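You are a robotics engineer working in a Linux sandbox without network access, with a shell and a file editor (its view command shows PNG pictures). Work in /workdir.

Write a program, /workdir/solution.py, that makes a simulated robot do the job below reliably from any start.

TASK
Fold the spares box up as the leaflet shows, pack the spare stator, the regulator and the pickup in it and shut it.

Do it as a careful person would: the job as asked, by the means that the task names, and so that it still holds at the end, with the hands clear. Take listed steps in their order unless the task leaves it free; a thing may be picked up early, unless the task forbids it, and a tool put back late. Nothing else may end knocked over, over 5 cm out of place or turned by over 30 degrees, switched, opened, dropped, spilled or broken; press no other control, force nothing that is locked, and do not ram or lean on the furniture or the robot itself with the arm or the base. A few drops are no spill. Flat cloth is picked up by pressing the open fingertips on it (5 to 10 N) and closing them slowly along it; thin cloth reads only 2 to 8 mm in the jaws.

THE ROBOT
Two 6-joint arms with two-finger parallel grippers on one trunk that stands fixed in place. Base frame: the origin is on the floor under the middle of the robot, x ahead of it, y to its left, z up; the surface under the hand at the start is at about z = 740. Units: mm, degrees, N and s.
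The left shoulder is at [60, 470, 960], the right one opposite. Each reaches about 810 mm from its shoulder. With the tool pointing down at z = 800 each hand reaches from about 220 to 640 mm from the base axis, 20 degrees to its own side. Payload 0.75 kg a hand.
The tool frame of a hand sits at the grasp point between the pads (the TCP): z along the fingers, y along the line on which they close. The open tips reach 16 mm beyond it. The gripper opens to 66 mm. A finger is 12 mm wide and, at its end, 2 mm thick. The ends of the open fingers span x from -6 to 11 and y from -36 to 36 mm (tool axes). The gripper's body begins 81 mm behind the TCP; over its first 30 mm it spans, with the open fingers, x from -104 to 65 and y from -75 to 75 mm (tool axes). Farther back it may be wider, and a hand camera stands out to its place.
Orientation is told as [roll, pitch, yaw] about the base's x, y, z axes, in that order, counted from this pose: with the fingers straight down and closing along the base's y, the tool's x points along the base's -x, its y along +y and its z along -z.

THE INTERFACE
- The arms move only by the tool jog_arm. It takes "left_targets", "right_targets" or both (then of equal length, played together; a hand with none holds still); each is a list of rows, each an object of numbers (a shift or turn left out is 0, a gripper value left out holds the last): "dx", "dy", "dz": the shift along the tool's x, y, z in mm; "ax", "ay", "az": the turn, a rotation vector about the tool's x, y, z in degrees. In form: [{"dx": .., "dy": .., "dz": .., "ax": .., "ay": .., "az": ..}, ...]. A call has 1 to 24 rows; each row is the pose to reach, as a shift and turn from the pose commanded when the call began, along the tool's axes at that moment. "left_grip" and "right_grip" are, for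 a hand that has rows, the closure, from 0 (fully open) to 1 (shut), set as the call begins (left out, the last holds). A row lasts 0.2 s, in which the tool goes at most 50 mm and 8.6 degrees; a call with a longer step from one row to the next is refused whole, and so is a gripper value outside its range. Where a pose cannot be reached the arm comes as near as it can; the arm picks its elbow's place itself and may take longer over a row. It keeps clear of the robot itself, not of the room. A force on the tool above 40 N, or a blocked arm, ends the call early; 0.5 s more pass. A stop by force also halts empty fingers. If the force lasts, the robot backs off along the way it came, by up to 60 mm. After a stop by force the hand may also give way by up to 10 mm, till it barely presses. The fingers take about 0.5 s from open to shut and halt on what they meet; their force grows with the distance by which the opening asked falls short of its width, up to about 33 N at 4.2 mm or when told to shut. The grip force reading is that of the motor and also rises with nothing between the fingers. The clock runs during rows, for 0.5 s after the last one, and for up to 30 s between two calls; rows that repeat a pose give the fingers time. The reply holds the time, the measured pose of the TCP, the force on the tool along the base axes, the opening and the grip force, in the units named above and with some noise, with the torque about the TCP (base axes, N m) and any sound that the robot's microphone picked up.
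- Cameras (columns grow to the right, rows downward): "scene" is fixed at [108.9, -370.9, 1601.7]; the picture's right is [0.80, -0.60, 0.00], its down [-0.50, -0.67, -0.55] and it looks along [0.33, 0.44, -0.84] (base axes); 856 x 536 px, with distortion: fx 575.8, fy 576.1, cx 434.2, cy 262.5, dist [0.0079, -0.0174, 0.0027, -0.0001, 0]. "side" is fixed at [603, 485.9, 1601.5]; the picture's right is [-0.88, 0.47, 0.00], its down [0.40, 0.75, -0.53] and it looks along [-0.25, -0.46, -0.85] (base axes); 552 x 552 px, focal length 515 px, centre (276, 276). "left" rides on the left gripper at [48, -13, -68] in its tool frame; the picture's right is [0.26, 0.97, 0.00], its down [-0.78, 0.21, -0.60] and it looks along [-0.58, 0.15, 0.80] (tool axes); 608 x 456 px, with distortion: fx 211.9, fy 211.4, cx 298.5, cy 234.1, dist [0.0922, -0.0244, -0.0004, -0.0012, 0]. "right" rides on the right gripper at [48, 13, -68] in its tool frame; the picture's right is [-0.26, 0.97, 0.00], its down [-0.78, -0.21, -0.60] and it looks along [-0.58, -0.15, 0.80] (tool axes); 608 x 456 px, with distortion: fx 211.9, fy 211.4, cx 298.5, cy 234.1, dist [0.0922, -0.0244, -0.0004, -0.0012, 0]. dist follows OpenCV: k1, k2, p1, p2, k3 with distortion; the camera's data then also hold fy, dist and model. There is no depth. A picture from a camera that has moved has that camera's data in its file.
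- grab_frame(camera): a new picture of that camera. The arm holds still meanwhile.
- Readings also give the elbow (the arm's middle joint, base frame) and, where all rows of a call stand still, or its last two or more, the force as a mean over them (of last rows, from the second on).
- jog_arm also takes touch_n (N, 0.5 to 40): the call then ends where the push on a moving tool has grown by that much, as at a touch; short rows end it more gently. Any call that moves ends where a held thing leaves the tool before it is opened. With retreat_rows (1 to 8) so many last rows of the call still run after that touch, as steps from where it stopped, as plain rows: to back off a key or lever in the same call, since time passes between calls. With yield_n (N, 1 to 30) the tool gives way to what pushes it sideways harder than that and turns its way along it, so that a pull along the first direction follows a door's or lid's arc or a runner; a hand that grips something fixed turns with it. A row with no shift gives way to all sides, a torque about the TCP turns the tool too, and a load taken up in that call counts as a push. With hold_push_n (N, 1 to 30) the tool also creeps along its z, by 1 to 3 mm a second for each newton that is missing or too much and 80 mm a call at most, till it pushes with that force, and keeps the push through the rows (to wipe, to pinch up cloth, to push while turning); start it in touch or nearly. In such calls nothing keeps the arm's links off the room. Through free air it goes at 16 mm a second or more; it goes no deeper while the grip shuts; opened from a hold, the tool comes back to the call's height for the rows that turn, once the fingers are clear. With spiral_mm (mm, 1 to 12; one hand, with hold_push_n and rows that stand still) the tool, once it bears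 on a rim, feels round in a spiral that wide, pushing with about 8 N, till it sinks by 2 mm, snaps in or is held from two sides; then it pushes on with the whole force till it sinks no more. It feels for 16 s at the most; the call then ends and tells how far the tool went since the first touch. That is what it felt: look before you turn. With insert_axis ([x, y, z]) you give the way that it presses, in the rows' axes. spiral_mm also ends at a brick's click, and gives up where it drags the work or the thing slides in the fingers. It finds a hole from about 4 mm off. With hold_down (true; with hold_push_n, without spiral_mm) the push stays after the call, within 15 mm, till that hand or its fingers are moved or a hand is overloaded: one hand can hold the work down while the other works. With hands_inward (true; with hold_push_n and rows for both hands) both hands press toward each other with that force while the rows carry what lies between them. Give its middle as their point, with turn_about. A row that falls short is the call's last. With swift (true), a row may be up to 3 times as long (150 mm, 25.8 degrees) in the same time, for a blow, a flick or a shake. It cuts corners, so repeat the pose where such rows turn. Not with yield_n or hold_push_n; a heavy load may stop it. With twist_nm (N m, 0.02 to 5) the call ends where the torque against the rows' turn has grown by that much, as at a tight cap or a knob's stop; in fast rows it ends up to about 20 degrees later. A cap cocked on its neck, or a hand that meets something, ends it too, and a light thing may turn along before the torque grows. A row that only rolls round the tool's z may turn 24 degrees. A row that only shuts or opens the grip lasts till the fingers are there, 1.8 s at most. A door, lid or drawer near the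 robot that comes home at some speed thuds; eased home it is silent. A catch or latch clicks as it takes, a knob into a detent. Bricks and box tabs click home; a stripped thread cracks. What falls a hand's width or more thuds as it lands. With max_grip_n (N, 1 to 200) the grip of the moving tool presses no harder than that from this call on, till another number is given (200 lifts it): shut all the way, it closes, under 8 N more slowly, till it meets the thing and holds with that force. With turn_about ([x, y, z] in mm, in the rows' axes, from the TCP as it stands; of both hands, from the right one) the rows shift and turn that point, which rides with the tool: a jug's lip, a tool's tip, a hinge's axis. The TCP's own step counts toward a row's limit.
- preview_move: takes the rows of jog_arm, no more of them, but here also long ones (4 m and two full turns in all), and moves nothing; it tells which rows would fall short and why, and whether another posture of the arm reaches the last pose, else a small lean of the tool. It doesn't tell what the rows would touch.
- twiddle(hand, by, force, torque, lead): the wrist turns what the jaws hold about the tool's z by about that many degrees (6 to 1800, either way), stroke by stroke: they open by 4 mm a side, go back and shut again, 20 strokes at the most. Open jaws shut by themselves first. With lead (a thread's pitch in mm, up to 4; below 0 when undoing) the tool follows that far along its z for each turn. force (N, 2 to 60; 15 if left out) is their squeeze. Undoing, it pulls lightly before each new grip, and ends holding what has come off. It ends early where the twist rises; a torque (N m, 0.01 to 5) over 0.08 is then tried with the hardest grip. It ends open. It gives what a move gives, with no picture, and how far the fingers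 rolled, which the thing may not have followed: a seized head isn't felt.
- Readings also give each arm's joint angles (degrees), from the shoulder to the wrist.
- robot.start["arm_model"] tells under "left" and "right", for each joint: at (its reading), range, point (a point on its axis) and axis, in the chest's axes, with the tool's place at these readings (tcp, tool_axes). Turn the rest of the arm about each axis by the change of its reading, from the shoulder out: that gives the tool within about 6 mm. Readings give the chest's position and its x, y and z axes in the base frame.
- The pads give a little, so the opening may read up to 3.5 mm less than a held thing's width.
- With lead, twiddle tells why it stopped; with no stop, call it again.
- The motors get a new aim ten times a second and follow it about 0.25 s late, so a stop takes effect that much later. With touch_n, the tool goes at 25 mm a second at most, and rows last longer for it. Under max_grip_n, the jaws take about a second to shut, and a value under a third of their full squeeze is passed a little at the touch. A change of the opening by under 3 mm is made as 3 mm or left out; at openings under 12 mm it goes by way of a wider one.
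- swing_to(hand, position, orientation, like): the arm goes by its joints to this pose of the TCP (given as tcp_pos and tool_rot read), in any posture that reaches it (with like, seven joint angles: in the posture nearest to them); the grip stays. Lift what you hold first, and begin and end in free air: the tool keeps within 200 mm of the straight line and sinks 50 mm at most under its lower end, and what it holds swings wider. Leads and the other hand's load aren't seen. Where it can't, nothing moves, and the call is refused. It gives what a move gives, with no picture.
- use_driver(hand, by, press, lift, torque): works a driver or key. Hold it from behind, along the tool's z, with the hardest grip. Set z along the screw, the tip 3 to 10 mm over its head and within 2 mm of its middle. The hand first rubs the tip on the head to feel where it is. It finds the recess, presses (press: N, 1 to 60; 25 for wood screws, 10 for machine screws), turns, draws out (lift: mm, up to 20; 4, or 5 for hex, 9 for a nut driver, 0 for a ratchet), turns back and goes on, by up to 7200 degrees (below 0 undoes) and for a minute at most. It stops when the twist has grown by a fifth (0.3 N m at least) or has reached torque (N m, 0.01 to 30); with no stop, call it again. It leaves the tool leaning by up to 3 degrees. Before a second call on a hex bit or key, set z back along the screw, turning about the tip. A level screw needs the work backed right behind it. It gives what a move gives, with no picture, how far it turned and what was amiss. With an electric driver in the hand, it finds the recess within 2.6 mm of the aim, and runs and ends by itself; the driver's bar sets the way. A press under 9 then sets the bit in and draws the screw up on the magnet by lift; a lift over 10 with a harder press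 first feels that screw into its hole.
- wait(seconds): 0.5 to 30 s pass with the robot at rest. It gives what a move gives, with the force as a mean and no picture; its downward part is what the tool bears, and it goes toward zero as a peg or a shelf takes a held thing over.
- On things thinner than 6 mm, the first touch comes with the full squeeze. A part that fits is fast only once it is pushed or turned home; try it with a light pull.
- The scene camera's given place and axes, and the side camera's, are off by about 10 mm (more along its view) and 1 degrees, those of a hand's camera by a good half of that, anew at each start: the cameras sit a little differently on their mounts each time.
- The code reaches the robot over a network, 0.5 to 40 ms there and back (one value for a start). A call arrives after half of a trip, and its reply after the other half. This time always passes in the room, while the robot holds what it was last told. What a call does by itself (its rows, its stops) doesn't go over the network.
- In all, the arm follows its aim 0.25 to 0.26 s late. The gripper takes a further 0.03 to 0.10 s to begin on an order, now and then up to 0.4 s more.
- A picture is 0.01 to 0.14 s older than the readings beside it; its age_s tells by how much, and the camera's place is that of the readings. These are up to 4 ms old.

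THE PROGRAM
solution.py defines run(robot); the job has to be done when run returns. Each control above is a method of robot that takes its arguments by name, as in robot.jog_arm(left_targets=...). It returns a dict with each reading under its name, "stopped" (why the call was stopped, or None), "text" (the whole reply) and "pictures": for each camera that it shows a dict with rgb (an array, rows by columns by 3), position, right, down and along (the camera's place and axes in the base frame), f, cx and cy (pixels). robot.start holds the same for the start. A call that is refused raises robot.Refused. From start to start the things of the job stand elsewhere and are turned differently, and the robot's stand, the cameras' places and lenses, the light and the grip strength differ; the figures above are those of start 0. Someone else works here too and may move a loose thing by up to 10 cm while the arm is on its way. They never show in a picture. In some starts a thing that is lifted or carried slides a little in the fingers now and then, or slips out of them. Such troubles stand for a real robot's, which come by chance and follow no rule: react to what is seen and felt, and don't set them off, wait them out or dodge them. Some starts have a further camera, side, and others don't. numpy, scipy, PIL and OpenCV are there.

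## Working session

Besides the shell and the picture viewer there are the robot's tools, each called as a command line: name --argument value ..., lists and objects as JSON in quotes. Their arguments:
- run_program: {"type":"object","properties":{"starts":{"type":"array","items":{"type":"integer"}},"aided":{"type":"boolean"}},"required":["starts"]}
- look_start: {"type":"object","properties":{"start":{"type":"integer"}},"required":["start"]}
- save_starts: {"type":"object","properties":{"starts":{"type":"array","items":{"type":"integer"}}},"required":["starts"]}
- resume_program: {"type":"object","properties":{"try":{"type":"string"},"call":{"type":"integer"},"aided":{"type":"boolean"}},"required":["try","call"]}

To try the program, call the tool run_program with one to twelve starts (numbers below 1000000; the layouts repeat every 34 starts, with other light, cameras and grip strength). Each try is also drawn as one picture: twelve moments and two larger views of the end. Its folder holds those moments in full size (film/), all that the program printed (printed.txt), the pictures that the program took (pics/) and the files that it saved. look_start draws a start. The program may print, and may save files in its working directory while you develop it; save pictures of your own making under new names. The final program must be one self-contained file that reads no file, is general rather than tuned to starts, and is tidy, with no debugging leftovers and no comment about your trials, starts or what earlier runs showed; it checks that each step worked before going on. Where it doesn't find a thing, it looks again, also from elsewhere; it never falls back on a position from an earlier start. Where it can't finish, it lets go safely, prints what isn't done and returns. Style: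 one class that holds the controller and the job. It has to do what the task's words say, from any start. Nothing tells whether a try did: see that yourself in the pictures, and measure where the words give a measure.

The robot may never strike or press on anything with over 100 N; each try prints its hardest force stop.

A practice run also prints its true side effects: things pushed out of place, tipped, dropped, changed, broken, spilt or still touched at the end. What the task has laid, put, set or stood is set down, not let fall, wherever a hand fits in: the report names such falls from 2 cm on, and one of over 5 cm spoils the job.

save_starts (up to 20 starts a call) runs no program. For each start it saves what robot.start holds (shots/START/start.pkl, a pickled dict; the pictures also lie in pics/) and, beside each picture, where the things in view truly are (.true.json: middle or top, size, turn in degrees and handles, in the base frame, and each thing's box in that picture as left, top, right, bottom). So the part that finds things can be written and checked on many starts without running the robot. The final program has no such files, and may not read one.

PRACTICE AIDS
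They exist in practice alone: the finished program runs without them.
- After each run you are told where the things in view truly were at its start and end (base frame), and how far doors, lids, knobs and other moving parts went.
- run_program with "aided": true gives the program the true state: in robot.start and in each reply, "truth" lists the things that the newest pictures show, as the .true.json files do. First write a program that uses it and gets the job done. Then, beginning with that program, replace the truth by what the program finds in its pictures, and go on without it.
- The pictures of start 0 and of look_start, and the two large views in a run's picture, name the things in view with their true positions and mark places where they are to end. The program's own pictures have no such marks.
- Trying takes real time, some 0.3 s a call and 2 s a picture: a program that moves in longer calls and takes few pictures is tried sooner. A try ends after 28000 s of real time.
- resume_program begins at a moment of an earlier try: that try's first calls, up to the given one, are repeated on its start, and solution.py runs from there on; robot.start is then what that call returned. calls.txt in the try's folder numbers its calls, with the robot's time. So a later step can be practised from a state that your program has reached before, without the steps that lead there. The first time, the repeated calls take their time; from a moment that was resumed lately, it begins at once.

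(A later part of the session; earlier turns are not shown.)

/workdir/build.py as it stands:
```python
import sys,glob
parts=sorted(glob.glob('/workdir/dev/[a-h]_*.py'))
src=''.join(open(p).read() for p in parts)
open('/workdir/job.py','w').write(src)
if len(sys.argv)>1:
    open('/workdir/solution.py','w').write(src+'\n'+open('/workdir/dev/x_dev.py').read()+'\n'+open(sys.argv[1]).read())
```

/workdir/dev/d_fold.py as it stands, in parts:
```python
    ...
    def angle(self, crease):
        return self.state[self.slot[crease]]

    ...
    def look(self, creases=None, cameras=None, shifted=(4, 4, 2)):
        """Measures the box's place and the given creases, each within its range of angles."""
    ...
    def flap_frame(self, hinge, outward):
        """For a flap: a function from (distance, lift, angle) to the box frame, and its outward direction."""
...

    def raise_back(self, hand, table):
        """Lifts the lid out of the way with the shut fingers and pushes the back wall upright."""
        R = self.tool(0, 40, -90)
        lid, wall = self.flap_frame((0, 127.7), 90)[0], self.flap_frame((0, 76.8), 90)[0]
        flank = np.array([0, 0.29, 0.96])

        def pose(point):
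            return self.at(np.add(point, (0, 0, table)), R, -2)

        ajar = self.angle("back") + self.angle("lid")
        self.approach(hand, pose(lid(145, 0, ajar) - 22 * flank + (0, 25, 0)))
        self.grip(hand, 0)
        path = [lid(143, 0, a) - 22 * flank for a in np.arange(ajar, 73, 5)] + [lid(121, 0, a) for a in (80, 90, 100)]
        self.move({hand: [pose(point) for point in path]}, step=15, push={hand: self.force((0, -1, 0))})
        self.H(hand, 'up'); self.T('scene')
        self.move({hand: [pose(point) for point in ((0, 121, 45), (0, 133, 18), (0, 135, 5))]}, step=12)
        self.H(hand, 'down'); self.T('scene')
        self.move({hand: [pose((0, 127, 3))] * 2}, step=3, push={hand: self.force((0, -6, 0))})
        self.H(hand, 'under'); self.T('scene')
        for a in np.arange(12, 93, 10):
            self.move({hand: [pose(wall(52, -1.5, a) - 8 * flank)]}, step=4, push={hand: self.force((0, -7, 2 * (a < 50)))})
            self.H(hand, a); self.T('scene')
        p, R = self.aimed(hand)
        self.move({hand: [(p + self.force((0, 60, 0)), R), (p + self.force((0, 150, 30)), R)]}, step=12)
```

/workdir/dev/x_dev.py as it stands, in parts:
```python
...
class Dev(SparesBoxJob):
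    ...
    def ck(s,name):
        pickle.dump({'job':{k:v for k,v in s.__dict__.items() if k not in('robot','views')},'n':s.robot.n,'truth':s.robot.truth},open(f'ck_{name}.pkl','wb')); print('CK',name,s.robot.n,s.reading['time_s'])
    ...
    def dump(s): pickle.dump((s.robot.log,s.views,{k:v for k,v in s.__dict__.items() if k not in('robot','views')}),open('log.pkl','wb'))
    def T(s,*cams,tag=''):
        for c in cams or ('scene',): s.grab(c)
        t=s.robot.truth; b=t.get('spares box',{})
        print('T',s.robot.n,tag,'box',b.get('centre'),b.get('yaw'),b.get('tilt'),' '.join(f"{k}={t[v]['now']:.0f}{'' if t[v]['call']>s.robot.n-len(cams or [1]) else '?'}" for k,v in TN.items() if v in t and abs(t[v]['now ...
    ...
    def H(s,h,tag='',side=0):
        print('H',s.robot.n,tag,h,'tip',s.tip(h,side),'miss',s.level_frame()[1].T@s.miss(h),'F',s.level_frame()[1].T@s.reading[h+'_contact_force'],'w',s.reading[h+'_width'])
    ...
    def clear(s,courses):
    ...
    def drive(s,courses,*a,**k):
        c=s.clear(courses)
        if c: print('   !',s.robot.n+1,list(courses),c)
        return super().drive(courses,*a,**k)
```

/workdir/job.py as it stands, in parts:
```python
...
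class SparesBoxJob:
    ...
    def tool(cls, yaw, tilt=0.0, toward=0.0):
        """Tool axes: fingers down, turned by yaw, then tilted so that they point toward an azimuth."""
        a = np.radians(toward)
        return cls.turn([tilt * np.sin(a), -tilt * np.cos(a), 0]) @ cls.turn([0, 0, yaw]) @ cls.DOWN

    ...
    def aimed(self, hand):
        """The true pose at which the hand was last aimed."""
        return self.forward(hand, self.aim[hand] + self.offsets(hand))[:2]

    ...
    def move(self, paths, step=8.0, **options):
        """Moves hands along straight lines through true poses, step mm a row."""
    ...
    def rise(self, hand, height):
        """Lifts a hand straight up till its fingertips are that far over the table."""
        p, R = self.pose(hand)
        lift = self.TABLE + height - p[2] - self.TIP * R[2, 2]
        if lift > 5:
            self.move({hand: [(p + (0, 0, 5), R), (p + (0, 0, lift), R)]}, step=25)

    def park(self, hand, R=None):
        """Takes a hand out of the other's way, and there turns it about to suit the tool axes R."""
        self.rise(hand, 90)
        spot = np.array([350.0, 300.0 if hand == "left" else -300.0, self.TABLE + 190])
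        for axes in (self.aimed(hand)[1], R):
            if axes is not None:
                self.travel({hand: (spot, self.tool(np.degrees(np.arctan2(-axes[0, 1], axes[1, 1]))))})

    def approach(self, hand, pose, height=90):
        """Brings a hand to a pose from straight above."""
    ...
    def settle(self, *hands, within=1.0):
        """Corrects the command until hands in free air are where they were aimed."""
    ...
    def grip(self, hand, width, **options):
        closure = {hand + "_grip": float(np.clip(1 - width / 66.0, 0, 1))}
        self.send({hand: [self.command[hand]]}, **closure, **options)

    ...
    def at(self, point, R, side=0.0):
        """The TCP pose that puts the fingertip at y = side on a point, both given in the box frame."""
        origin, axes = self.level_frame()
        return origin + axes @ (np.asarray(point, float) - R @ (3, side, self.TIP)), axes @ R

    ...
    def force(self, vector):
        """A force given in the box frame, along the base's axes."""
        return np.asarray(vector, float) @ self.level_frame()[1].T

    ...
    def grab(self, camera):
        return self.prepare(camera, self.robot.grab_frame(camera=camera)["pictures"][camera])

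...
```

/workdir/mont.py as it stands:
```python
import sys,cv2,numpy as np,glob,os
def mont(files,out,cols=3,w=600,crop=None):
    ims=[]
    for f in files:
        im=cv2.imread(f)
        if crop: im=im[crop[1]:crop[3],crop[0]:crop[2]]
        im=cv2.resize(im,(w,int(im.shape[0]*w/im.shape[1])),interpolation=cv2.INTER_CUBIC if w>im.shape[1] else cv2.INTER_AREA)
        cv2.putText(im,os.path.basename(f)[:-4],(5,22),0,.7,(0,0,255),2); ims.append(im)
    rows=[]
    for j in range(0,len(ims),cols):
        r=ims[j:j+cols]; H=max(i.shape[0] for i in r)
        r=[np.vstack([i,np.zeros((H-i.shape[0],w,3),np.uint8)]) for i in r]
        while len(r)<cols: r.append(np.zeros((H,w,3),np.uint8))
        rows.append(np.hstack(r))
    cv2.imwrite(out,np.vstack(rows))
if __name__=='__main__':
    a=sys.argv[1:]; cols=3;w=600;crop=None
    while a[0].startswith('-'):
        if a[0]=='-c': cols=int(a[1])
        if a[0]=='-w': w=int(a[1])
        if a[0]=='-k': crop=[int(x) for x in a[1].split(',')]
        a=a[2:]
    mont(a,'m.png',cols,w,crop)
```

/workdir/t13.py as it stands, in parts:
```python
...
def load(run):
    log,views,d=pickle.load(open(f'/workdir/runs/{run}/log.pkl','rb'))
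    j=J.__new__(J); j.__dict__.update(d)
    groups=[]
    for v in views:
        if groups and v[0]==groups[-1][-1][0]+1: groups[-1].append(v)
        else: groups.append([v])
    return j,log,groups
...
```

View /workdir/m.png

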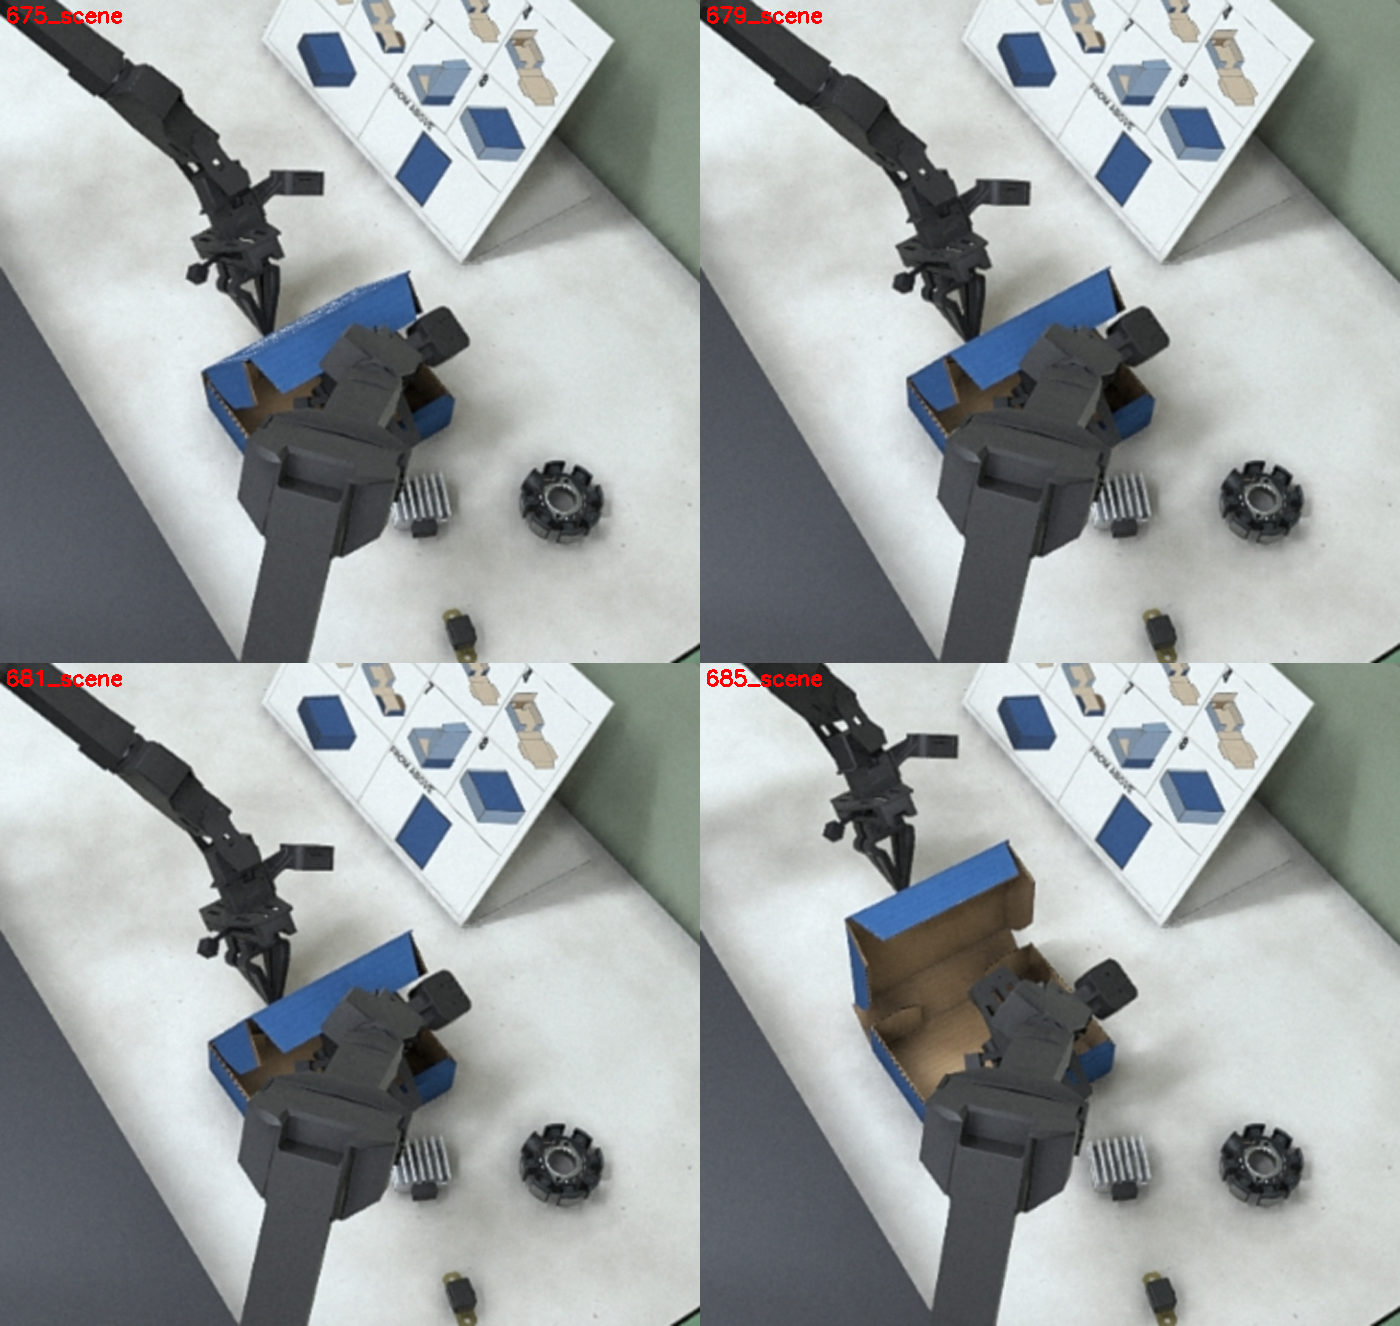

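```bash
cd /workdir; python3 - <<'EOF'
import pickle,numpy as np
log,views,_=pickle.load(open('runs/041_start5/log.pkl','rb'))
for n,name,kw,r,c in log:
    if name!='grab_frame' or n>616: print(n,name,r['time_s'],'L',r['left_tcp_pos'],r['left_contact_force'],'R',r['right_tcp_pos'],r['right_tool_rot'],r['right_contact_force'])
EOF
python3 mont.py -c 2 -w 700 runs/041_start5/pics/683_left.png runs/041_start5/pics/684_right.png
```

```text
590 jog_arm 739.9 L [395.3, 221.6, 849.2] [0.0, 0.1, 1.2] R [400.1, -79.5, 758.6] [20.4, -2.6, 6.2] [-1.7, -5.1, 26.9]
591 jog_arm 741.3 L [396.6, 222.5, 781.0] [-10.8, 9.8, 21.6] R [400.4, -79.5, 758.5] [20.3, -2.7, 6.2] [-1.4, -4.3, 24.7]
592 jog_arm 742.4 L [399.0, 222.4, 775.3] [-2.7, 0.7, 1.6] R [400.1, -79.4, 758.7] [20.4, -2.7, 6.2] [-0.7, -4.6, 26.1]
593 jog_arm 746.8 L [393.8, 39.4, 870.4] [-2.4, 8.0, 1.5] R [400.2, -79.5, 758.6] [20.3, -2.7, 6.2] [-2.5, -5.7, 26.9]
595 jog_arm 749.9 L [396.4, 66.0, 759.0] [-1.8, 3.6, 6.7] R [400.3, -79.4, 758.6] [20.4, -2.7, 6.2] [-1.1, -4.5, 24.0]
597 jog_arm 751.4 L [395.7, 60.7, 758.8] [-12.8, 26.0, 15.7] R [400.6, -79.8, 758.5] [20.3, -2.7, 6.2] [-0.4, -6.1, 25.7]
599 jog_arm 752.3 L [396.2, 60.3, 758.8] [-11.9, 27.0, 12.9] R [401.1, -80.3, 758.6] [20.3, -2.7, 6.1] [-2.7, -7.7, 27.8]
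601 jog_arm 753.6 L [396.7, 59.8, 760.4] [-4.7, 17.7, -2.3] R [401.4, -80.8, 758.6] [20.3, -2.6, 6.1] [-2.4, -8.1, 28.0]
603 jog_arm 754.8 L [398.2, 57.3, 769.0] [-6.2, 19.4, -1.0] R [402.1, -81.8, 758.7] [20.2, -2.6, 6.0] [-2.1, -8.5, 28.9]
605 jog_arm 756.1 L [399.9, 37.0, 795.6] [1.5, 6.4, 1.6] R [403.0, -82.3, 758.8] [20.2, -2.6, 5.9] [-3.7, -8.1, 30.5]
607 jog_arm 757.5 L [393.7, 27.5, 798.3] [0.0, 5.7, -1.9] R [402.9, -82.2, 758.8] [20.2, -2.6, 5.9] [-2.2, -7.9, 28.3]
609 jog_arm 758.7 L [391.0, 19.9, 803.2] [-1.6, 5.1, -1.1] R [402.9, -82.2, 758.8] [20.2, -2.6, 5.9] [-1.9, -7.2, 26.4]
611 jog_arm 760.0 L [390.0, 14.7, 798.9] [-3.2, 7.7, 2.6] R [402.9, -82.2, 758.8] [20.2, -2.6, 5.9] [-1.6, -6.9, 25.9]
613 jog_arm 761.2 L [390.4, 10.9, 798.4] [-7.0, 17.7, 6.7] R [403.1, -82.3, 758.8] [20.2, -2.6, 5.9] [-1.8, -6.7, 25.6]
615 jog_arm 762.5 L [393.7, 9.0, 795.5] [-10.5, 22.7, 7.0] R [404.3, -83.9, 758.6] [20.1, -2.6, 5.8] [-1.4, -8.1, 30.1]
617 jog_arm 765.8 L [392.8, 153.6, 828.9] [2.4, -1.6, -2.3] R [382.5, -58.4, 758.8] [21.3, -2.8, 8.1] [-1.3, 6.0, 20.2]Traceback (most recent call last):
  File "<stdin>", line 4, in <module>
KeyError: 'time_s'
```

View /workdir/m.png

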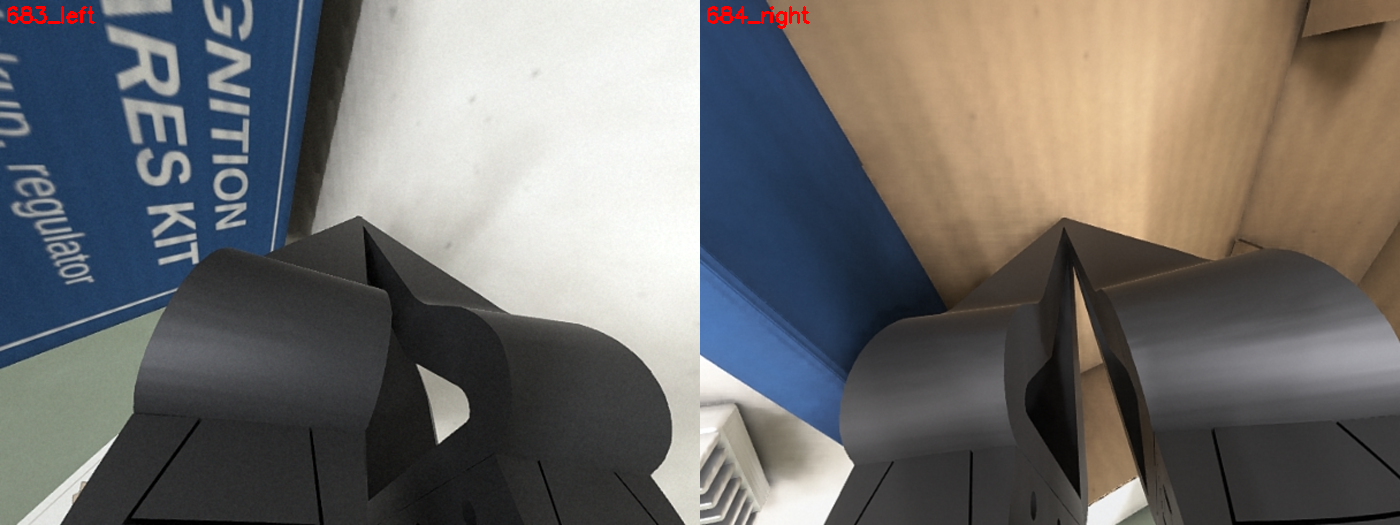

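```bash
cd /workdir; python3 - <<'EOF'
p='dev/d_fold.py'; s=open(p).read()
s=s[:s.index("    def raise_back")]
s+='''    def behind(self, point):
        """The pose in which the shut fingers come from behind the box to a point of its frame."""
        return self.at(point, self.tool(0, 40, -90), -2)

    def raise_back(self, hand, table):
        """Lifts the lid out of the way with the shut fingers and pushes the back wall upright."""
        lid, wall = self.flap_frame((0, 127.7), 90)[0], self.flap_frame((0, 76.8), 90)[0]
        flank, bias = np.array([0, 0.29, 0.96]), np.array([0, 0, table])
        ajar = self.angle("back") + self.angle("lid")
        self.approach(hand, self.behind(lid(145, 0, ajar) - 22 * flank + (0, 25, table)))
        self.grip(hand, 0)
        path = [lid(143, 0, a) - 22 * flank for a in np.arange(ajar, 73, 5)] + [lid(121, 0, a) for a in (80, 90, 100)]
        self.move({hand: [self.behind(point + bias) for point in path]}, step=15, push={hand: self.force((0, -1, 0))})
        self.move({hand: [self.behind(point + bias) for point in ((0, 121, 45), (0, 133, 22), (0, 136, 9))]}, step=12)
        self.H(hand, 'down'); self.T('scene')
        angles = np.r_[8, 8:89:5]
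        pushes = [self.force((0, -np.interp(a, (25, 55), (5, 1.5)), np.interp(a, (25, 55), (1.5, 0)))) for a in angles]
        self.move({hand: [self.behind(wall(52, -1.5, a) - np.interp(a, (20, 60), (0, 10)) * flank + bias) for a in angles]},
                  step=50, push={hand: np.array(pushes)})
        self.H(hand, 'up'); self.T('scene')
        self.move({hand: [self.behind(point) for point in ((0, 125, 38), (0, 200, 60))]}, step=12)
'''
open(p,'w').write(s)
open('dev/e_pack.py','w').write('''
    # ------------------------------------------------------------------ packing and shutting

    def tip_pose(self, spot, height, yaw):
        """The pose of an upright tool with the middle between its fingertips that high over a spot of the table."""
        R = self.tool(yaw)
        return np.r_[spot[:2], self.TABLE + height] - R @ (3, 0, self.TIP), R

    def shut(self):
        wall, lid = self.flap_frame((0, 76.8), 90)[0], self.flap_frame((0, 76.8), -90)[0]
        back = self.angle("back")
        self.approach("left", self.behind(wall(42, -1.5, back) + (0, 80, 15)))
        self.grip("left", 0)
        self.move({"left": [self.behind(wall(42, -2, a)) for a in np.arange(back - 10, 91, 4)]}, step=10,
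                  push={"left": self.force((0, -1.5, 0))})
        self.H('left', 'prop'); self.T('scene')

        def pose(distance, slope, tilt=8):
            return self.at(lid(distance, 1.5, slope) + (0, 0, 51), self.tool(0, tilt, 90), 33)

        self.grip("right", 66)
        self.approach("right", pose(118, 58), 200)
        for d, a in ((118, 44), (118, 33), (115, 23), (95, 23), (80, 23), (76, 19), (76, 15), (78, 11), (103, 9), (105, 4), (105, 0), (105, -3)):
            self.move({"right": [pose(d, a)]}, step=6)
            self.H('right', (d, a), 33); self.T('scene', 'right')
        self.rise("right", 120); self.T('scene', 'right')
        self.move({"left": [self.behind((0, 140, 60))]}); self.T('scene', 'right')
''')
EOF
cat > dev/e15.py <<'EOF'
def run(robot):
    j=Dev(robot,'/workdir/runs/040_start5/ck_lidajar.pkl')
    try:
        j.raise_back('left',0.4)
        j.rise('right',120); j.park('left')
        j.state[j.slot['back']]=44; j.state[j.slot['lid']]=46
        j.look({'back':(30,60),'lid':(30,60)}); j.ck('backup')
        h='right'
        for n,turn,off,w,z,goal,gy in (('spare stator',0,25,44,9,(-42,0),-90),('regulator',90,0,66,6,(45,12),0),('pickup',0,0,66,7,(40,-42),-90)):
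            j.grab('scene'); t=j.robot.truth[n]; c=np.array(t['centre'][:2],float)
            yaw=-90 if off else (t['yaw']+90*(n!='regulator')*0+90-gy+90)%180-90+gy
            spot=c+off*j.tool(yaw)[:2,1]
            j.grip(h,w); j.approach(h,j.tip_pose(spot,45,yaw)); j.settle(h); j.grab(h)
            j.move({h:[j.tip_pose(spot,z,yaw)]},free=True); j.grab(h); j.grip(h,0); j.H(h,n); 
            j.move({h:[j.tip_pose(spot,z+75,yaw)]},step=12,free=True); j.H(h,'up'); j.grab(h); print(j.robot.truth[n])
            R=j.tool(gy); g=np.r_[goal,0]+off*R[:,1]
            j.move({h:[j.at(g+(0,0,z+75),R)]},step=20,free=True); j.settle(h,within=2)
            j.move({h:[j.at(g+(0,0,z+12),R)]},free=True); j.H(h,'low')
            j.move({h:[j.at(g+(0,0,z+1),R)]*2},step=4,push={h:(0,0,-3)}); j.H(h,'set'); j.grab(h); print(j.robot.truth[n])
            j.grip(h,min(w,j.reading['right_width']+12)); j.rise(h,90); j.T(h); t=j.robot.truth[n]; b=j.robot.truth['spares box']
            print(n,j.turn([0,0,-b['yaw']])@(np.array(t['centre'])-b['centre']),t['yaw'],t['tilt'])
        j.look({'back':(30,60),'lid':(30,60)}); j.ck('packed')
        j.shut()
    finally: j.dump()
EOF
python3 build.py dev/e15.py
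```

```text
(no output)
```

resume_program --try "040_start5" --call 589 --aided true

```text
start 5: the program ran to its end; ended at 883 s after 134 calls; force stops 0; side effects: none; picture: runs/042_start5/film.png
truly, at the start (base frame, mm): spares box middle [319.0, 71.0, 741.0], turned 8.0 degrees; spare stator middle [540.0, -284.0, 753.0], turned 108.0 degrees; spares box inside top [318.0, 73.0, 743.0], turned 8.0 degrees; regulator middle [420.0, -217.0, 751.0], turned -24.0 degrees; pickup middle [379.0, -342.0, 750.0], turned 74.0 degrees; spares box inner wall middle [340.0, -87.0, 741.0], turned to -0.0 degrees (shut 90.0, open 0.0); spares box front wall middle [332.0, -31.0, 741.0], turned to -0.0 degrees (shut 90.0, open 0.0); spares box wall top middle [336.0, -59.0, 741.0], turned to -0.0 degrees (shut 90.0, open 0.0); spares box left front ear middle [211.0, -47.0, 741.0], turned to -0.0 degrees (shut 90.0, open 0.0); spares box left side middle [198.0, 55.0, 741.0], turned to -0.0 degrees (shut 90.0, open 0.0); spares box back wall middle [305.0, 172.0, 741.0], turned to -0.0 degrees (shut 90.0, open 0.0); spares box right front ear middle [453.0, -15.0, 741.0], turned to -0.0 degrees (shut 90.0, open 0.0); spares box right side middle [440.0, 87.0, 741.0], turned to 0.0 degrees (shut 90.0, open 0.0); spares box left back ear middle [184.0, 156.0, 741.0], turned to 0.0 degrees (shut 90.0, open 0.0); spares box right back ear middle [426.0, 188.0, 741.0], turned to 0.0 degrees (shut 90.0, open 0.0); spares box lid middle [292.0, 268.0, 741.0], turned to 0.0 degrees (shut 90.0, open 0.0)
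truly, at the end (base frame, mm): spares box middle [404.0, -109.0, 741.0], turned -1.0 degrees; spare stator middle [361.0, -110.0, 756.0], turned 98.0 degrees; spares box inside top [404.0, -107.0, 743.0], turned -1.0 degrees; regulator middle [444.0, -96.0, 754.0], turned -92.0 degrees; pickup middle [442.0, -153.0, 753.0], turned -2.0 degrees; spares box lid middle [405.0, 19.0, 841.0], turned to 48.6 degrees (shut 90.0, open 0.0); spares box wall top middle [403.0, -183.0, 793.0], turned to 80.0 degrees (shut 90.0, open 0.0); spares box back wall middle [405.0, -11.0, 756.0], turned to 34.1 degrees (shut 90.0, open 0.0); spares box inner wall middle [403.0, -179.0, 769.0], turned to 99.1 degrees (shut 90.0, open 0.0); spares box front wall middle [403.0, -186.0, 767.0], turned to 89.5 degrees (shut 90.0, open 0.0); spares box right lid wing middle [499.0, -1.0, 847.0], turned to 85.7 degrees (shut 90.0, open 0.0); spares box lid flap middle [405.0, 7.0, 915.0], turned to 87.9 degrees (shut 90.0, open 0.0); spares box left lid wing middle [311.0, 1.0, 847.0], turned to 84.7 degrees (shut 90.0, open 0.0); spares box right back ear middle [473.0, -36.0, 767.0], turned to 89.3 degrees (shut 90.0, open 0.0); spares box left back ear middle [336.0, -35.0, 768.0], turned to 89.6 degrees (shut 90.0, open 0.0); spares box right side middle [500.0, -110.0, 767.0], turned to 89.7 degrees (shut 90.0, open 0.0)
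truly, parts that move: spares box inner wall turns from 90 (shut) to 0 (open) degrees: -0 at the start, -0 to 99.2 on the way, 99.1 at the end; spares box front wall turns from 90 (shut) to 0 (open) degrees: -0 at the start, -0 to 89.6 on the way, 89.5 at the end; spares box wall top turns from 90 (shut) to 0 (open) degrees: -0 at the start, -0 to 80 on the way, 80 at the end; spares box left front ear turns from 90 (shut) to 0 (open) degrees: -0 at the start, -0 to 89.6 on the way, 89.6 at the end; spares box left side turns from 90 (shut) to 0 (open) degrees: -0 at the start, -0 to 88.7 on the way, 88.7 at the end; spares box back wall turns from 90 (shut) to 0 (open) degrees: -0 at the start, -0 to 78.5 on the way, 34.1 at the end; spares box right front ear turns from 90 (shut) to 0 (open) degrees: -0 at the start, -0 to 89.6 on the way, 89.6 at the end; spares box right side turns from 90 (shut) to 0 (open) degrees: 0 at the start, 0 to 89.7 on the way, 89.7 at the end
-41.9  18.7] miss [-0.8  0.1  0.3] F [ 0.9  0.9 -0.2] w 25.0
H 664 set right tip [ 38.8 -43.9  10.5] miss [ 1.3  2.1 -2.5] F [-5.1 -3.8 11.4] w 25.0
{'name': 'pickup', 'centre': [444.0, -125.0, 754.0], 'size': [54.0, 22.0, 21.0], 'yaw': -1.0, 'tilt': 0, 'foot_top_z': [743.0, 764.0], 'call': 665}
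T 668  box [405.0, -81.0, 741.0] 0.0 0 
pickup [ 39. -44.  12.] -1.0 0
L 672 453 0.64 [407.5 -84.2  -0.9] [405.0, -81.0] 0.0 back=34/33.6 lid=46/45.9
CK packed 672 843.5
   ! 676 ['left'] {'card': -1}
H 676 prop left tip [-0.4 81.4 40.4] miss [0.3 0.6 1.7] F [-2.7  4.1  0.6] w 0.0
T 677  box [404.0, -106.0, 741.0] -1.0 0 back=56 lid=48
H 682 (118, 44) right tip [  0.6  -7.5 133. ] miss [-0.7  0.4  2.4] F [ 3.6  3.4 -0.4] w 65.9
T 684  box [404.0, -107.0, 741.0] -1.0 0 flap=96
H 685 (118, 33) right tip [  0.2 -21.6 116.4] miss [-0.2  0.2  1.6] F [ 3.1  3.2 -1.6] w 65.9
T 687  box [404.0, -108.0, 741.0] -1.0 0 flap=88
H 688 (115, 23) right tip [ -0.5 -29.7  96.3] miss [0.3 1.2 2.4] F [0.1 0.5 1. ] w 65.9
T 690  box [404.0, -108.0, 741.0] -1.0 0 
H 691 (95, 23) right tip [ -0.3 -10.9  90.1] miss [0.1 0.8 0.9] F [-3.1 -3.2  0.2] w 65.9
T 693  box [404.0, -108.0, 741.0] -1.0 0 
H 694 (80, 23) right tip [ 0.6  4.  84.6] miss [-0.7 -0.2  0.5] F [-2.5 -3.8  2.1] w 65.9
T 696  box [404.0, -108.0, 741.0] -1.0 0 lid=42 flap=97
H 697 (76, 19) right tip [ 0.8  6.8 78.4] miss [-0.8 -1.3  0.3] F [-2.  -2.2  1.3] w 65.9
T 699  box [404.0, -108.0, 741.0] -1.0 0 flap=109
H 700 (76, 15) right tip [ 1.8  3.2 72.8] miss [-1.8  0.6  0.9] F [ 0.3 -0.2  3.1] w 65.9
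T 702  box [404.0, -108.0, 741.0] -1.0 0 lid=45 flap=118
H 703 (78, 11) right tip [ 1.5 -0.4 68.4] miss [-1.5  0.9  0.5] F [ 0.5 -0.9  2.2] w 65.9
T 705  box [404.0, -108.0, 741.0] -1.0 0 lid=48 flap=123
H 706 (103, 9) right tip [  1.  -25.6  68.5] miss [-1.1  0.9  1.7] F [ 3.4  3.7 -0.4] w 65.9
T 708  box [404.0, -108.0, 741.0] -1.0 0 lid=56 flap=99
H 709 (105, 4) right tip [  0.9 -28.5  60.6] miss [-1.   0.6  0.8] F [-0.   0.4  2.6] w 65.9
T 711  box [404.0, -108.0, 741.0] -1.0 0 lid=59 flap=109
H 712 (105, 0) right tip [  1.3 -27.5  57.5] miss [-1.5 -0.7 -3.2] F [-0.3  0.8  5.4] w 65.8
T 714  box [404.0, -108.0, 741.0] -1.0 0 flap=113
H 715 (105, -3) right tip [  1.9 -25.8  54.8] miss [-2.  -2.4 -5.9] F [-1.6 -0.6  8.7] w 65.4
T 717  box [404.0, -108.0, 741.0] -1.0 0 back=54 flap=118
T 720  box [404.0, -109.0, 741.0] -1.0 0 lid=52 flap=88
   ! 721 ['left'] {'card': -1}
T 723  box [404.0, -109.0, 741.0] -1.0 0 back=34 lid=49
```

```bash
cd /workdir; head -42 runs/042_start5/printed.txt | cut -c1-200
```

```text
   ! 594 ['left'] {'card': -1}
H 594 down left tip [ -3.9 134.8   2. ] miss [3.9 2.7 6.1] F [ 0.4 -0.   1.9] w 0.0
T 595  box [399.0, -76.0, 741.0] 3.0 0 back=4 lid=84
   ! 596 ['left'] {'card': 0}
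H 596 up left tip [ 1.5 81.6 35.2] miss [-1.6 -2.9  7.7] F [-2.   8.7  1.8] w 0.0
T 597  box [405.0, -82.0, 741.0] 0.0 0 back=78 lid=45
   ! 598 ['left'] {'card': -1}
L 605 450 0.63 [407.3 -83.9  -0.8] [405.0, -82.0] 0.0 back=35/33.6 lid=45/46.0
CK backup 605 763.1
H 616 spare stator right tip [ 161.2 -199.     8.7] miss [-0.8  1.3  0.4] F [ 0.9 -0.5  6.1] w 26.1
H 617 up right tip [ 160.  -200.3   79. ] miss [0.5 2.5 5. ] F [ 0.8 -0.7 -4. ] w 25.9
{'name': 'spare stator', 'centre': [539.0, -281.0, 823.0], 'size': [80.0, 80.0, 26.0], 'yaw': 99.0, 'tilt': 0, 'foot_top_z': [810.0, 836.0], 'call': 618}
H 621 low right tip [-17.1  -0.4  20.8] miss [0.1 0.7 0.2] F [-1.2 -0.2 -0.7] w 25.9
H 622 set right tip [-16.6  -1.9  12.9] miss [-0.4  2.1 -2.9] F [-1.8 -3.3  9.4] w 25.9
{'name': 'spare stator', 'centre': [363.0, -84.0, 756.0], 'size': [80.0, 80.0, 26.0], 'yaw': 98.0, 'tilt': 0, 'foot_top_z': [743.0, 769.0], 'call': 623}
T 626  box [405.0, -82.0, 741.0] 0.0 0 back=34
spare stator [-42.  -2.  15.] 98.0 0
H 640 regulator right tip [  14.2 -133.1    6. ] miss [ 0.4  0.  -0. ] F [-0.8 -0.6  2.8] w 55.4
H 641 up right tip [  13.2 -133.6   78.8] miss [1.4 0.6 2.2] F [ 0.8  0.3 -2. ] w 55.4
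{'name': 'regulator', 'centre': [417.0, -216.0, 824.0], 'size': [56.0, 58.0, 22.0], 'yaw': -24.0, 'tilt': 1, 'foot_top_z': [812.0, 835.0], 'call': 642}
   ! 645 ['right'] {'card': 8}
H 645 low right tip [43.4 12.4 17.7] miss [ 1.6 -0.3  0.4] F [ 0.2 -0.7  0.8] w 55.4
   ! 646 ['right'] {'card': 8}
H 646 set right tip [42.4 11.2  9.1] miss [ 2.5  0.9 -2.1] F [-5.7 -6.   9.7] w 55.4
{'name': 'regulator', 'centre': [445.0, -69.0, 754.0], 'size': [56.0, 58.0, 22.0], 'yaw': -91.0, 'tilt': 0, 'foot_top_z': [743.0, 764.0], 'call': 647}
   ! 649 ['right'] {'card': 9}
T 650  box [405.0, -81.0, 741.0] 0.0 0 
regulator [40. 12. 13.] -91.0 0
H 658 pickup right tip [ -25.3 -258.9    7.1] miss [ 0.5  0.5 -0.1] F [-0.8  1.1  6.6] w 25.1
H 659 up right tip [ -25.5 -259.    80.7] miss [0.6 0.6 1.3] F [-0.2  0.7 -2.4] w 25.0
{'name': 'pickup', 'centre': [380.0, -339.0, 823.0], 'size': [54.0, 22.0, 21.0], 'yaw': 74.0, 'tilt': 0, 'foot_top_z': [813.0, 834.0], 'call': 660}
H 663 low right tip [ 40.9 -41.9  18.7] miss [-0.8  0.1  0.3] F [ 0.9  0.9 -0.2] w 25.0
H 664 set right tip [ 38.8 -43.9  10.5] miss [ 1.3  2.1 -2.5] F [-5.1 -3.8 11.4] w 25.0
{'name': 'pickup', 'centre': [444.0, -125.0, 754.0], 'size': [54.0, 22.0, 21.0], 'yaw': -1.0, 'tilt': 0, 'foot_top_z': [743.0, 764.0], 'call': 665}
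T 668  box [405.0, -81.0, 741.0] 0.0 0 
pickup [ 39. -44.  12.] -1.0 0
L 672 453 0.64 [407.5 -84.2  -0.9] [405.0, -81.0] 0.0 back=34/33.6 lid=46/45.9
CK packed 672 843.5
   ! 676 ['left'] {'card': -1}
H 676 prop left tip [-0.4 81.4 40.4] miss [0.3 0.6 1.7] F [-2.7  4.1  0.6] w 0.0
T 677  box [404.0, -106.0, 741.0] -1.0 0 back=56 lid=48
H 682 (118, 44) right tip [  0.6  -7.5 133. ] miss [-0.7  0.4  2.4] F [ 3.6  3.4 -0.4] w 65.9
```

```bash
cd /workdir; python3 - <<'EOF'
p='dev/e_pack.py'; s=open(p).read()
s=s[:s.index("    def shut")]
s+='''    def shut(self):
        wall = self.flap_frame((0, 76.8), 90)[0]
        back = self.angle("back")
        R = self.tool(0, 58, 90)
        stop = self.at((0, -78.5, 37), R, -16)
        self.approach("right", (stop[0] + self.force((0, -35, 0)), stop[1]))
        self.grip("right", 32)
        self.approach("left", self.behind(wall(42, -1.5, back) + (0, 80, 15)))
        self.grip("left", 0)
        self.look(cameras=self.HANDS)
        stop = self.at((0, -78.5, 37), R, -16)
        self.move({"right": [(stop[0] + self.force((0, -6, 0)), stop[1])]}, free=True)
        self.settle("right")
        self.move({"right": [stop] * 2}, push={"right": self.force((0, 3, 0))})
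        self.H('right', 'stop', -16); self.T('scene')

        def pose(point, tilt, half):
            return self.at(point, self.tool(0, tilt, -90), half)

        angles = np.linspace(back - 10, 89, 14)
        pushes = [self.force((0, -np.interp(a, (back, 89), (0, 4)), 0)) for a in angles]
        self.move({"left": [pose(wall(40, -3, a), np.interp(a, (back, 80), (45, 56)), 0) for a in angles]}, step=50,
                  push={"left": np.array(pushes)})
        self.H('left', 'prop'); self.T('scene')
        for width in (22, 44, 66):
            self.move({"left": [pose((0, 83, 39), 56, width / 2)] * 2}, step=50, push={"left": self.force((0, -3, 0))},
                      left_grip=1 - width / 66)
            self.H('left', width, width / 2); self.T('scene')
        for tilt in (50, 40, 33, 28, 24):
            self.move({"left": [pose((0, 79, 39), tilt, 33)]}, step=50, push={"left": self.force((0, -4, -0.5))})
            self.H('left', tilt, 33); self.H('right', '', -16); self.T('scene', 'right')
        self.move({"right": [(stop[0] + self.force((0, -30, 0)), stop[1])]})
        self.T('scene', 'right')
        for tilt, down in ((18, 1), (13, 2), (10, 5), (8, 9)):
            self.move({"left": [pose((0, 79, 39), tilt, 33)]}, step=50, push={"left": self.force((0, -2, -down))})
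            self.H('left', tilt, -33); self.T('scene', 'right')
        self.ck('down')
        p, R = self.aimed("left")
        self.move({"left": [(p + self.force((0, 8, 5)), R), (p + self.force((0, 20, 50)), R), (p + self.force((0, 90, 80)), R)]})
        self.T('scene', 'right', 'left')
'''
open(p,'w').write(s)
EOF
cat > dev/e16.py <<'EOF'
def run(robot):
    j=Dev(robot,'/workdir/runs/042_start5/ck_packed.pkl')
    try:
        j.shut()
    finally: j.dump()
EOF
python3 build.py dev/e16.py
```

```text
(no output)
```

resume_program --try "042_start5" --call 672 --aided true

```text
start 5: the program ran to its end; ended at 887 s after 55 calls; force stops 0; side effects: none; picture: runs/043_start5/film.png
truly, at the start (base frame, mm): spares box middle [319.0, 71.0, 741.0], turned 8.0 degrees; spare stator middle [540.0, -284.0, 753.0], turned 108.0 degrees; spares box inside top [318.0, 73.0, 743.0], turned 8.0 degrees; regulator middle [420.0, -217.0, 751.0], turned -24.0 degrees; pickup middle [379.0, -342.0, 750.0], turned 74.0 degrees; spares box inner wall middle [340.0, -87.0, 741.0], turned to -0.0 degrees (shut 90.0, open 0.0); spares box front wall middle [332.0, -31.0, 741.0], turned to -0.0 degrees (shut 90.0, open 0.0); spares box wall top middle [336.0, -59.0, 741.0], turned to -0.0 degrees (shut 90.0, open 0.0); spares box left front ear middle [211.0, -47.0, 741.0], turned to -0.0 degrees (shut 90.0, open 0.0); spares box left side middle [198.0, 55.0, 741.0], turned to -0.0 degrees (shut 90.0, open 0.0); spares box back wall middle [305.0, 172.0, 741.0], turned to -0.0 degrees (shut 90.0, open 0.0); spares box right front ear middle [453.0, -15.0, 741.0], turned to -0.0 degrees (shut 90.0, open 0.0); spares box right side middle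 [440.0, 87.0, 741.0], turned to 0.0 degrees (shut 90.0, open 0.0); spares box left back ear middle [184.0, 156.0, 741.0], turned to 0.0 degrees (shut 90.0, open 0.0); spares box right back ear middle [426.0, 188.0, 741.0], turned to 0.0 degrees (shut 90.0, open 0.0); spares box lid middle [292.0, 268.0, 741.0], turned to 0.0 degrees (shut 90.0, open 0.0)
truly, at the end (base frame, mm): spares box middle [418.0, -86.0, 741.0], turned -1.0 degrees; spare stator middle [377.0, -86.0, 756.0], turned 95.0 degrees; spares box inside top [418.0, -85.0, 743.0], turned -1.0 degrees; regulator middle [460.0, -76.0, 754.0], turned -93.0 degrees; pickup middle [457.0, -135.0, 753.0], turned -3.0 degrees; spares box wall top middle [417.0, -160.0, 793.0], turned to 80.6 degrees (shut 90.0, open 0.0); spares box front wall middle [417.0, -163.0, 767.0], turned to 89.5 degrees (shut 90.0, open 0.0); spares box inner wall middle [417.0, -156.0, 769.0], turned to 98.5 degrees (shut 90.0, open 0.0); spares box lid middle [419.0, 3.0, 851.0], turned to 53.6 degrees (shut 90.0, open 0.0); spares box lid flap middle [419.0, -18.0, 941.0], turned to -8.7 degrees (shut 90.0, open 0.0); spares box left lid wing middle [325.0, -15.0, 849.0], turned to 84.9 degrees (shut 90.0, open 0.0); spares box back wall middle [419.0, 6.0, 762.0], turned to 51.5 degrees (shut 90.0, open 0.0); spares box right lid wing middle [512.0, -18.0, 849.0], turned to 86.1 degrees (shut 90.0, open 0.0); spares box left back ear middle [350.0, -12.0, 767.0], turned to 88.4 degrees (shut 90.0, open 0.0); spares box left side middle [321.0, -85.0, 767.0], turned to 89.3 degrees (shut 90.0, open 0.0); spares box right back ear middle [487.0, -13.0, 767.0], turned to 88.5 degrees (shut 90.0, open 0.0)
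truly, parts that move: spares box inner wall turns from 90 (shut) to 0 (open) degrees: -0 at the start, -0 to 99.2 on the way, 98.5 at the end; spares box front wall turns from 90 (shut) to 0 (open) degrees: -0 at the start, -0 to 90.5 on the way, 89.5 at the end; spares box wall top turns from 90 (shut) to 0 (open) degrees: -0 at the start, -0 to 80.6 on the way, 80.6 at the end; spares box left front ear turns from 90 (shut) to 0 (open) degrees: -0 at the start, -0 to -0 on the way, -0 at the end; spares box left side turns from 90 (shut) to 0 (open) degrees: -0 at the start, -0 to 89.3 on the way, 89.3 at the end; spares box back wall turns from 90 (shut) to 0 (open) degrees: -0 at the start, -0 to 91.3 on the way, 51.5 at the end; spares box right front ear turns from 90 (shut) to 0 (open) degrees: -0 at the start, -0 to 89.6 on the way, 89.6 at the end; spares box right side turns from 90 (shut) to 0 (open) degrees: 0 at the start, 0 to 89.7 on the way, 89.3 at the end
[-14.1 -11.6   2.3] F [-0.4 10.1 -2. ] w 42.7
T 691  box [414.0, -83.0, 752.0] -2.0 8 
   ! 692 ['left'] {'card': -1}
H 692 66 left tip [17.7 95.6 40.7] miss [-18.6 -12.8  -1.9] F [ 0.2 10.9 -1.2] w 64.8
T 693  box [418.0, -83.0, 764.0] -3.0 17 back ear-=94 back ear+=94
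   ! 694 ['left'] {'card': -1}
H 694 50 left tip [25.4 96.5 43.9] miss [-27.  -18.2  -5.3] F [-3.8 18.1  6.1] w 64.5
H 694  right tip [ 10.6 -89.5  35.1] miss [-11.   11.    1.9] F [ -0.2 -13.1   3. ] w 33.1
T 696  box [424.0, -87.0, 764.0] -5.0 17 back ear-=111 back ear+=111
   ! 697 ['left'] {'card': -1}
H 697 40 left tip [ 33.5 106.6  40.4] miss [-36.  -28.2  -1.7] F [-3.4 21.   6.2] w 63.4
H 697  right tip [ 12.  -91.4  35.3] miss [-12.5  12.8   1.7] F [ -0.8 -15.2   5.8] w 32.6
T 699  box [430.0, -91.0, 757.0] -8.0 12 back ear-=113 back ear+=113
   ! 700 ['left'] {'card': -1}
H 700 33 left tip [ 1.5 76.1 44.8] miss [-2.4  2.4 -6.6] F [-5.7 11.1  6.7] w 65.0
H 700  right tip [  2.4 -81.5  34.1] miss [-2.6  2.9  2.9] F [-0.1 -5.9 -2. ] w 31.8
T 702  box [417.0, -86.0, 741.0] -1.0 0 back ear-=100 back ear+=100 lid=61 wing-=87 flap=90
   ! 703 ['left'] {'card': -1}
H 703 28 left tip [ 4.5 76.3 48.9] miss [ -5.4   2.1 -11. ] F [-5.5 14.1 11. ] w 64.6
H 703  right tip [  4.6 -84.   33.6] miss [-4.9  5.3  3.4] F [ 1.4 -8.  -2.1] w 31.4
T 705  box [420.0, -88.0, 741.0] -2.0 0 wing+=87
   ! 706 ['left'] {'card': -1}
H 706 24 left tip [ 6.3 76.  52.5] miss [ -7.3   2.3 -14.7] F [-5.6 14.8 12.2] w 64.3
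H 706  right tip [  6.4 -86.2  32.6] miss [-6.8  7.6  4.4] F [ 0.8 -8.7 -3.2] w 31.0
T 708  box [422.0, -90.0, 741.0] -2.0 0 
T 711  box [418.0, -96.0, 741.0] -3.0 0 back ear-=90 back ear+=90 lid=68 flap=64
   ! 712 ['left'] {'card': -1}
H 712 18 left tip [ 3.4  9.2 75.3] miss [ -3.2   7.5 -14.6] F [-3.5  8.  11.2] w 65.6
T 714  box [418.0, -96.0, 741.0] -3.0 0 flap=58
   ! 715 ['left'] {'card': 0}
H 715 13 left tip [ 4.   7.8 73.6] miss [ -3.8   7.3 -18.2] F [-4.8  9.2 15.2] w 65.1
T 717  box [419.0, -96.0, 741.0] -2.0 0 lid=71 flap=51
   ! 718 ['left'] {'card': -1}
H 718 10 left tip [ 6.5  9.7 65.9] miss [ -6.2   4.6 -14.2] F [-2.4  7.6 15. ] w 65.1
T 720  box [421.0, -92.0, 741.0] -1.0 0 back=87 lid=90 flap=-20
   ! 721 ['left'] {'card': 1}
H 721 8 left tip [ 4.6 11.  54.3] miss [-4.4  2.8 -5.2] F [-2.1  5.4 16.8] w 65.6
T 723  box [420.0, -92.0, 741.0] -2.0 0 lid=92 flap=-43
CK down 723 882.4
   ! 724 ['left'] {'card': -1}
T 727  box [418.0, -86.0, 741.0] -1.0 0 back=52 lid=54 wing-=85 flap=-9
```

```bash
cd /workdir; head -24 runs/043_start5/printed.txt | cut -c1-200
```

```text
L 682 112 0.49 [407.1 -85.1  -0.4] [405.0, -81.0] 0.0 
H 684 stop right tip [ -1.5 -74.3  38.7] miss [ 1.4 -4.1 -1.9] F [-3.  -3.5  1.5] w 32.2
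T 685  box [405.0, -78.0, 741.0] 0.0 0 
   ! 686 ['left'] {'card': -1}
H 686 prop left tip [ 1.4 84.8 40.5] miss [-1.5 -0.8  0.4] F [-3.5  5.8  1.6] w 0.0
T 687  box [405.0, -77.0, 741.0] 0.0 0 back=89 lid=49
   ! 688 ['left'] {'card': -1}
H 688 22 left tip [ 6.1 91.  34.1] miss [-6.4 -7.9  4.9] F [-1.1  6.1 -4.4] w 21.0
T 689  box [408.0, -82.0, 742.0] 0.0 0 back ear-=91 back ear+=92 back=90
   ! 690 ['left'] {'card': -1}
H 690 44 left tip [13.4 94.6 36.6] miss [-14.1 -11.6   2.3] F [-0.4 10.1 -2. ] w 42.7
T 691  box [414.0, -83.0, 752.0] -2.0 8 
   ! 692 ['left'] {'card': -1}
H 692 66 left tip [17.7 95.6 40.7] miss [-18.6 -12.8  -1.9] F [ 0.2 10.9 -1.2] w 64.8
T 693  box [418.0, -83.0, 764.0] -3.0 17 back ear-=94 back ear+=94
   ! 694 ['left'] {'card': -1}
H 694 50 left tip [25.4 96.5 43.9] miss [-27.  -18.2  -5.3] F [-3.8 18.1  6.1] w 64.5
H 694  right tip [ 10.6 -89.5  35.1] miss [-11.   11.    1.9] F [ -0.2 -13.1   3. ] w 33.1
T 696  box [424.0, -87.0, 764.0] -5.0 17 back ear-=111 back ear+=111
   ! 697 ['left'] {'card': -1}
H 697 40 left tip [ 33.5 106.6  40.4] miss [-36.  -28.2  -1.7] F [-3.4 21.   6.2] w 63.4
H 697  right tip [ 12.  -91.4  35.3] miss [-12.5  12.8   1.7] F [ -0.8 -15.2   5.8] w 32.6
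T 699  box [430.0, -91.0, 757.0] -8.0 12 back ear-=113 back ear+=113
   ! 700 ['left'] {'card': -1}
```

```bash
cd /workdir; python3 - <<'EOF'
p='dev/e_pack.py'; s=open(p).read()
s=s[:s.index("    def shut")]
s+='''    def shut(self):
        wall = self.flap_frame((0, 76.8), 90)[0]
        back = self.angle("back")

        def front(v, z):
            return self.at((0, v, z), self.tool(0, 52, 90))

        def astride(back, tilt, away=0.0):
            return self.at(wall(38, -2, back) + (0, away, 0), self.tool(0, tilt, -90), 33)

        self.grip("right", 0)
        self.approach("right", front(-115, 32))
        self.grip("left", 66)
        self.approach("left", astride(back, 68, 75))
        self.look(cameras=self.HANDS)
        self.move({"right": [front(-86, 32)]}, free=True)
        self.settle("right")
        self.move({"right": [front(-79, 32)] * 2}, push={"right": self.force((0, 1.5, 0))})
        self.H('right', 'stop'); self.T('scene')
        self.move({"left": [astride(back, 68, 10)]}, free=True)
        self.H('left', 'near', 33); self.T('scene')
        angles = np.linspace(back, 88, 12)
        pushes = [self.force((0, -np.interp(a, (back, 88), (0, 3.5)), 0)) for a in angles]
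        self.move({"left": [astride(a, np.interp(a, (50, 88), (68, 55))) for a in angles]}, step=50,
                  push={"left": np.array(pushes)})
        self.H('left', 'prop', 33); self.T('scene')
        for tilt in (45, 38, 34):
            self.move({"left": [astride(88, tilt)]}, step=50, push={"left": self.force((0, -3, -0.5))})
            self.H('left', tilt, 33); self.H('right'); self.T('scene', 'right')
        self.move({"right": [front(-95, 35), front(-92, 74)]}, free=True)
        self.look({"lid": (55, 85), "back": (75, 90)}); self.ck('tuck')
        self.move({"right": [front(-60, 74)]}, step=5)
        self.H('right', 'tuck'); self.T('scene', 'right')
        self.move({"left": [astride(88, 24)], "right": [front(-62, 62)]}, step=2, push={"left": self.force((0, -2, -1))})
        self.H('left', 24, -33); self.T('scene', 'right')
        self.move({"right": [front(-100, 70)]})
        self.T('scene', 'right')
        for tilt, down in ((18, 1), (13, 2), (10, 5), (8, 9)):
            self.move({"left": [astride(88, tilt)]}, step=50, push={"left": self.force((0, -2, -down))})
            self.H('left', tilt, -33); self.T('scene', 'right')
        self.ck('down')
        p, R = self.aimed("left")
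        self.move({"left": [(p + self.force((0, 8, 5)), R), (p + self.force((0, 20, 50)), R), (p + self.force((0, 90, 80)), R)]})
        self.T('scene', 'right', 'left')
'''
open(p,'w').write(s)
p='dev/x_dev.py'; s=open(p).read()
s=s.replace("if c: print('   !'","if c.get('card',9)<0 and self_dummy: pass\n        if c: print('   !'") if False else s
s=s.replace("        c=s.clear(courses)\n","        c={k:v for k,v in s.clear(courses).items() if k!='card' or s.__dict__.get('cardwarn')}\n")
open(p,'w').write(s)
EOF
python3 build.py dev/e16.py
```

```text
(no output)
```

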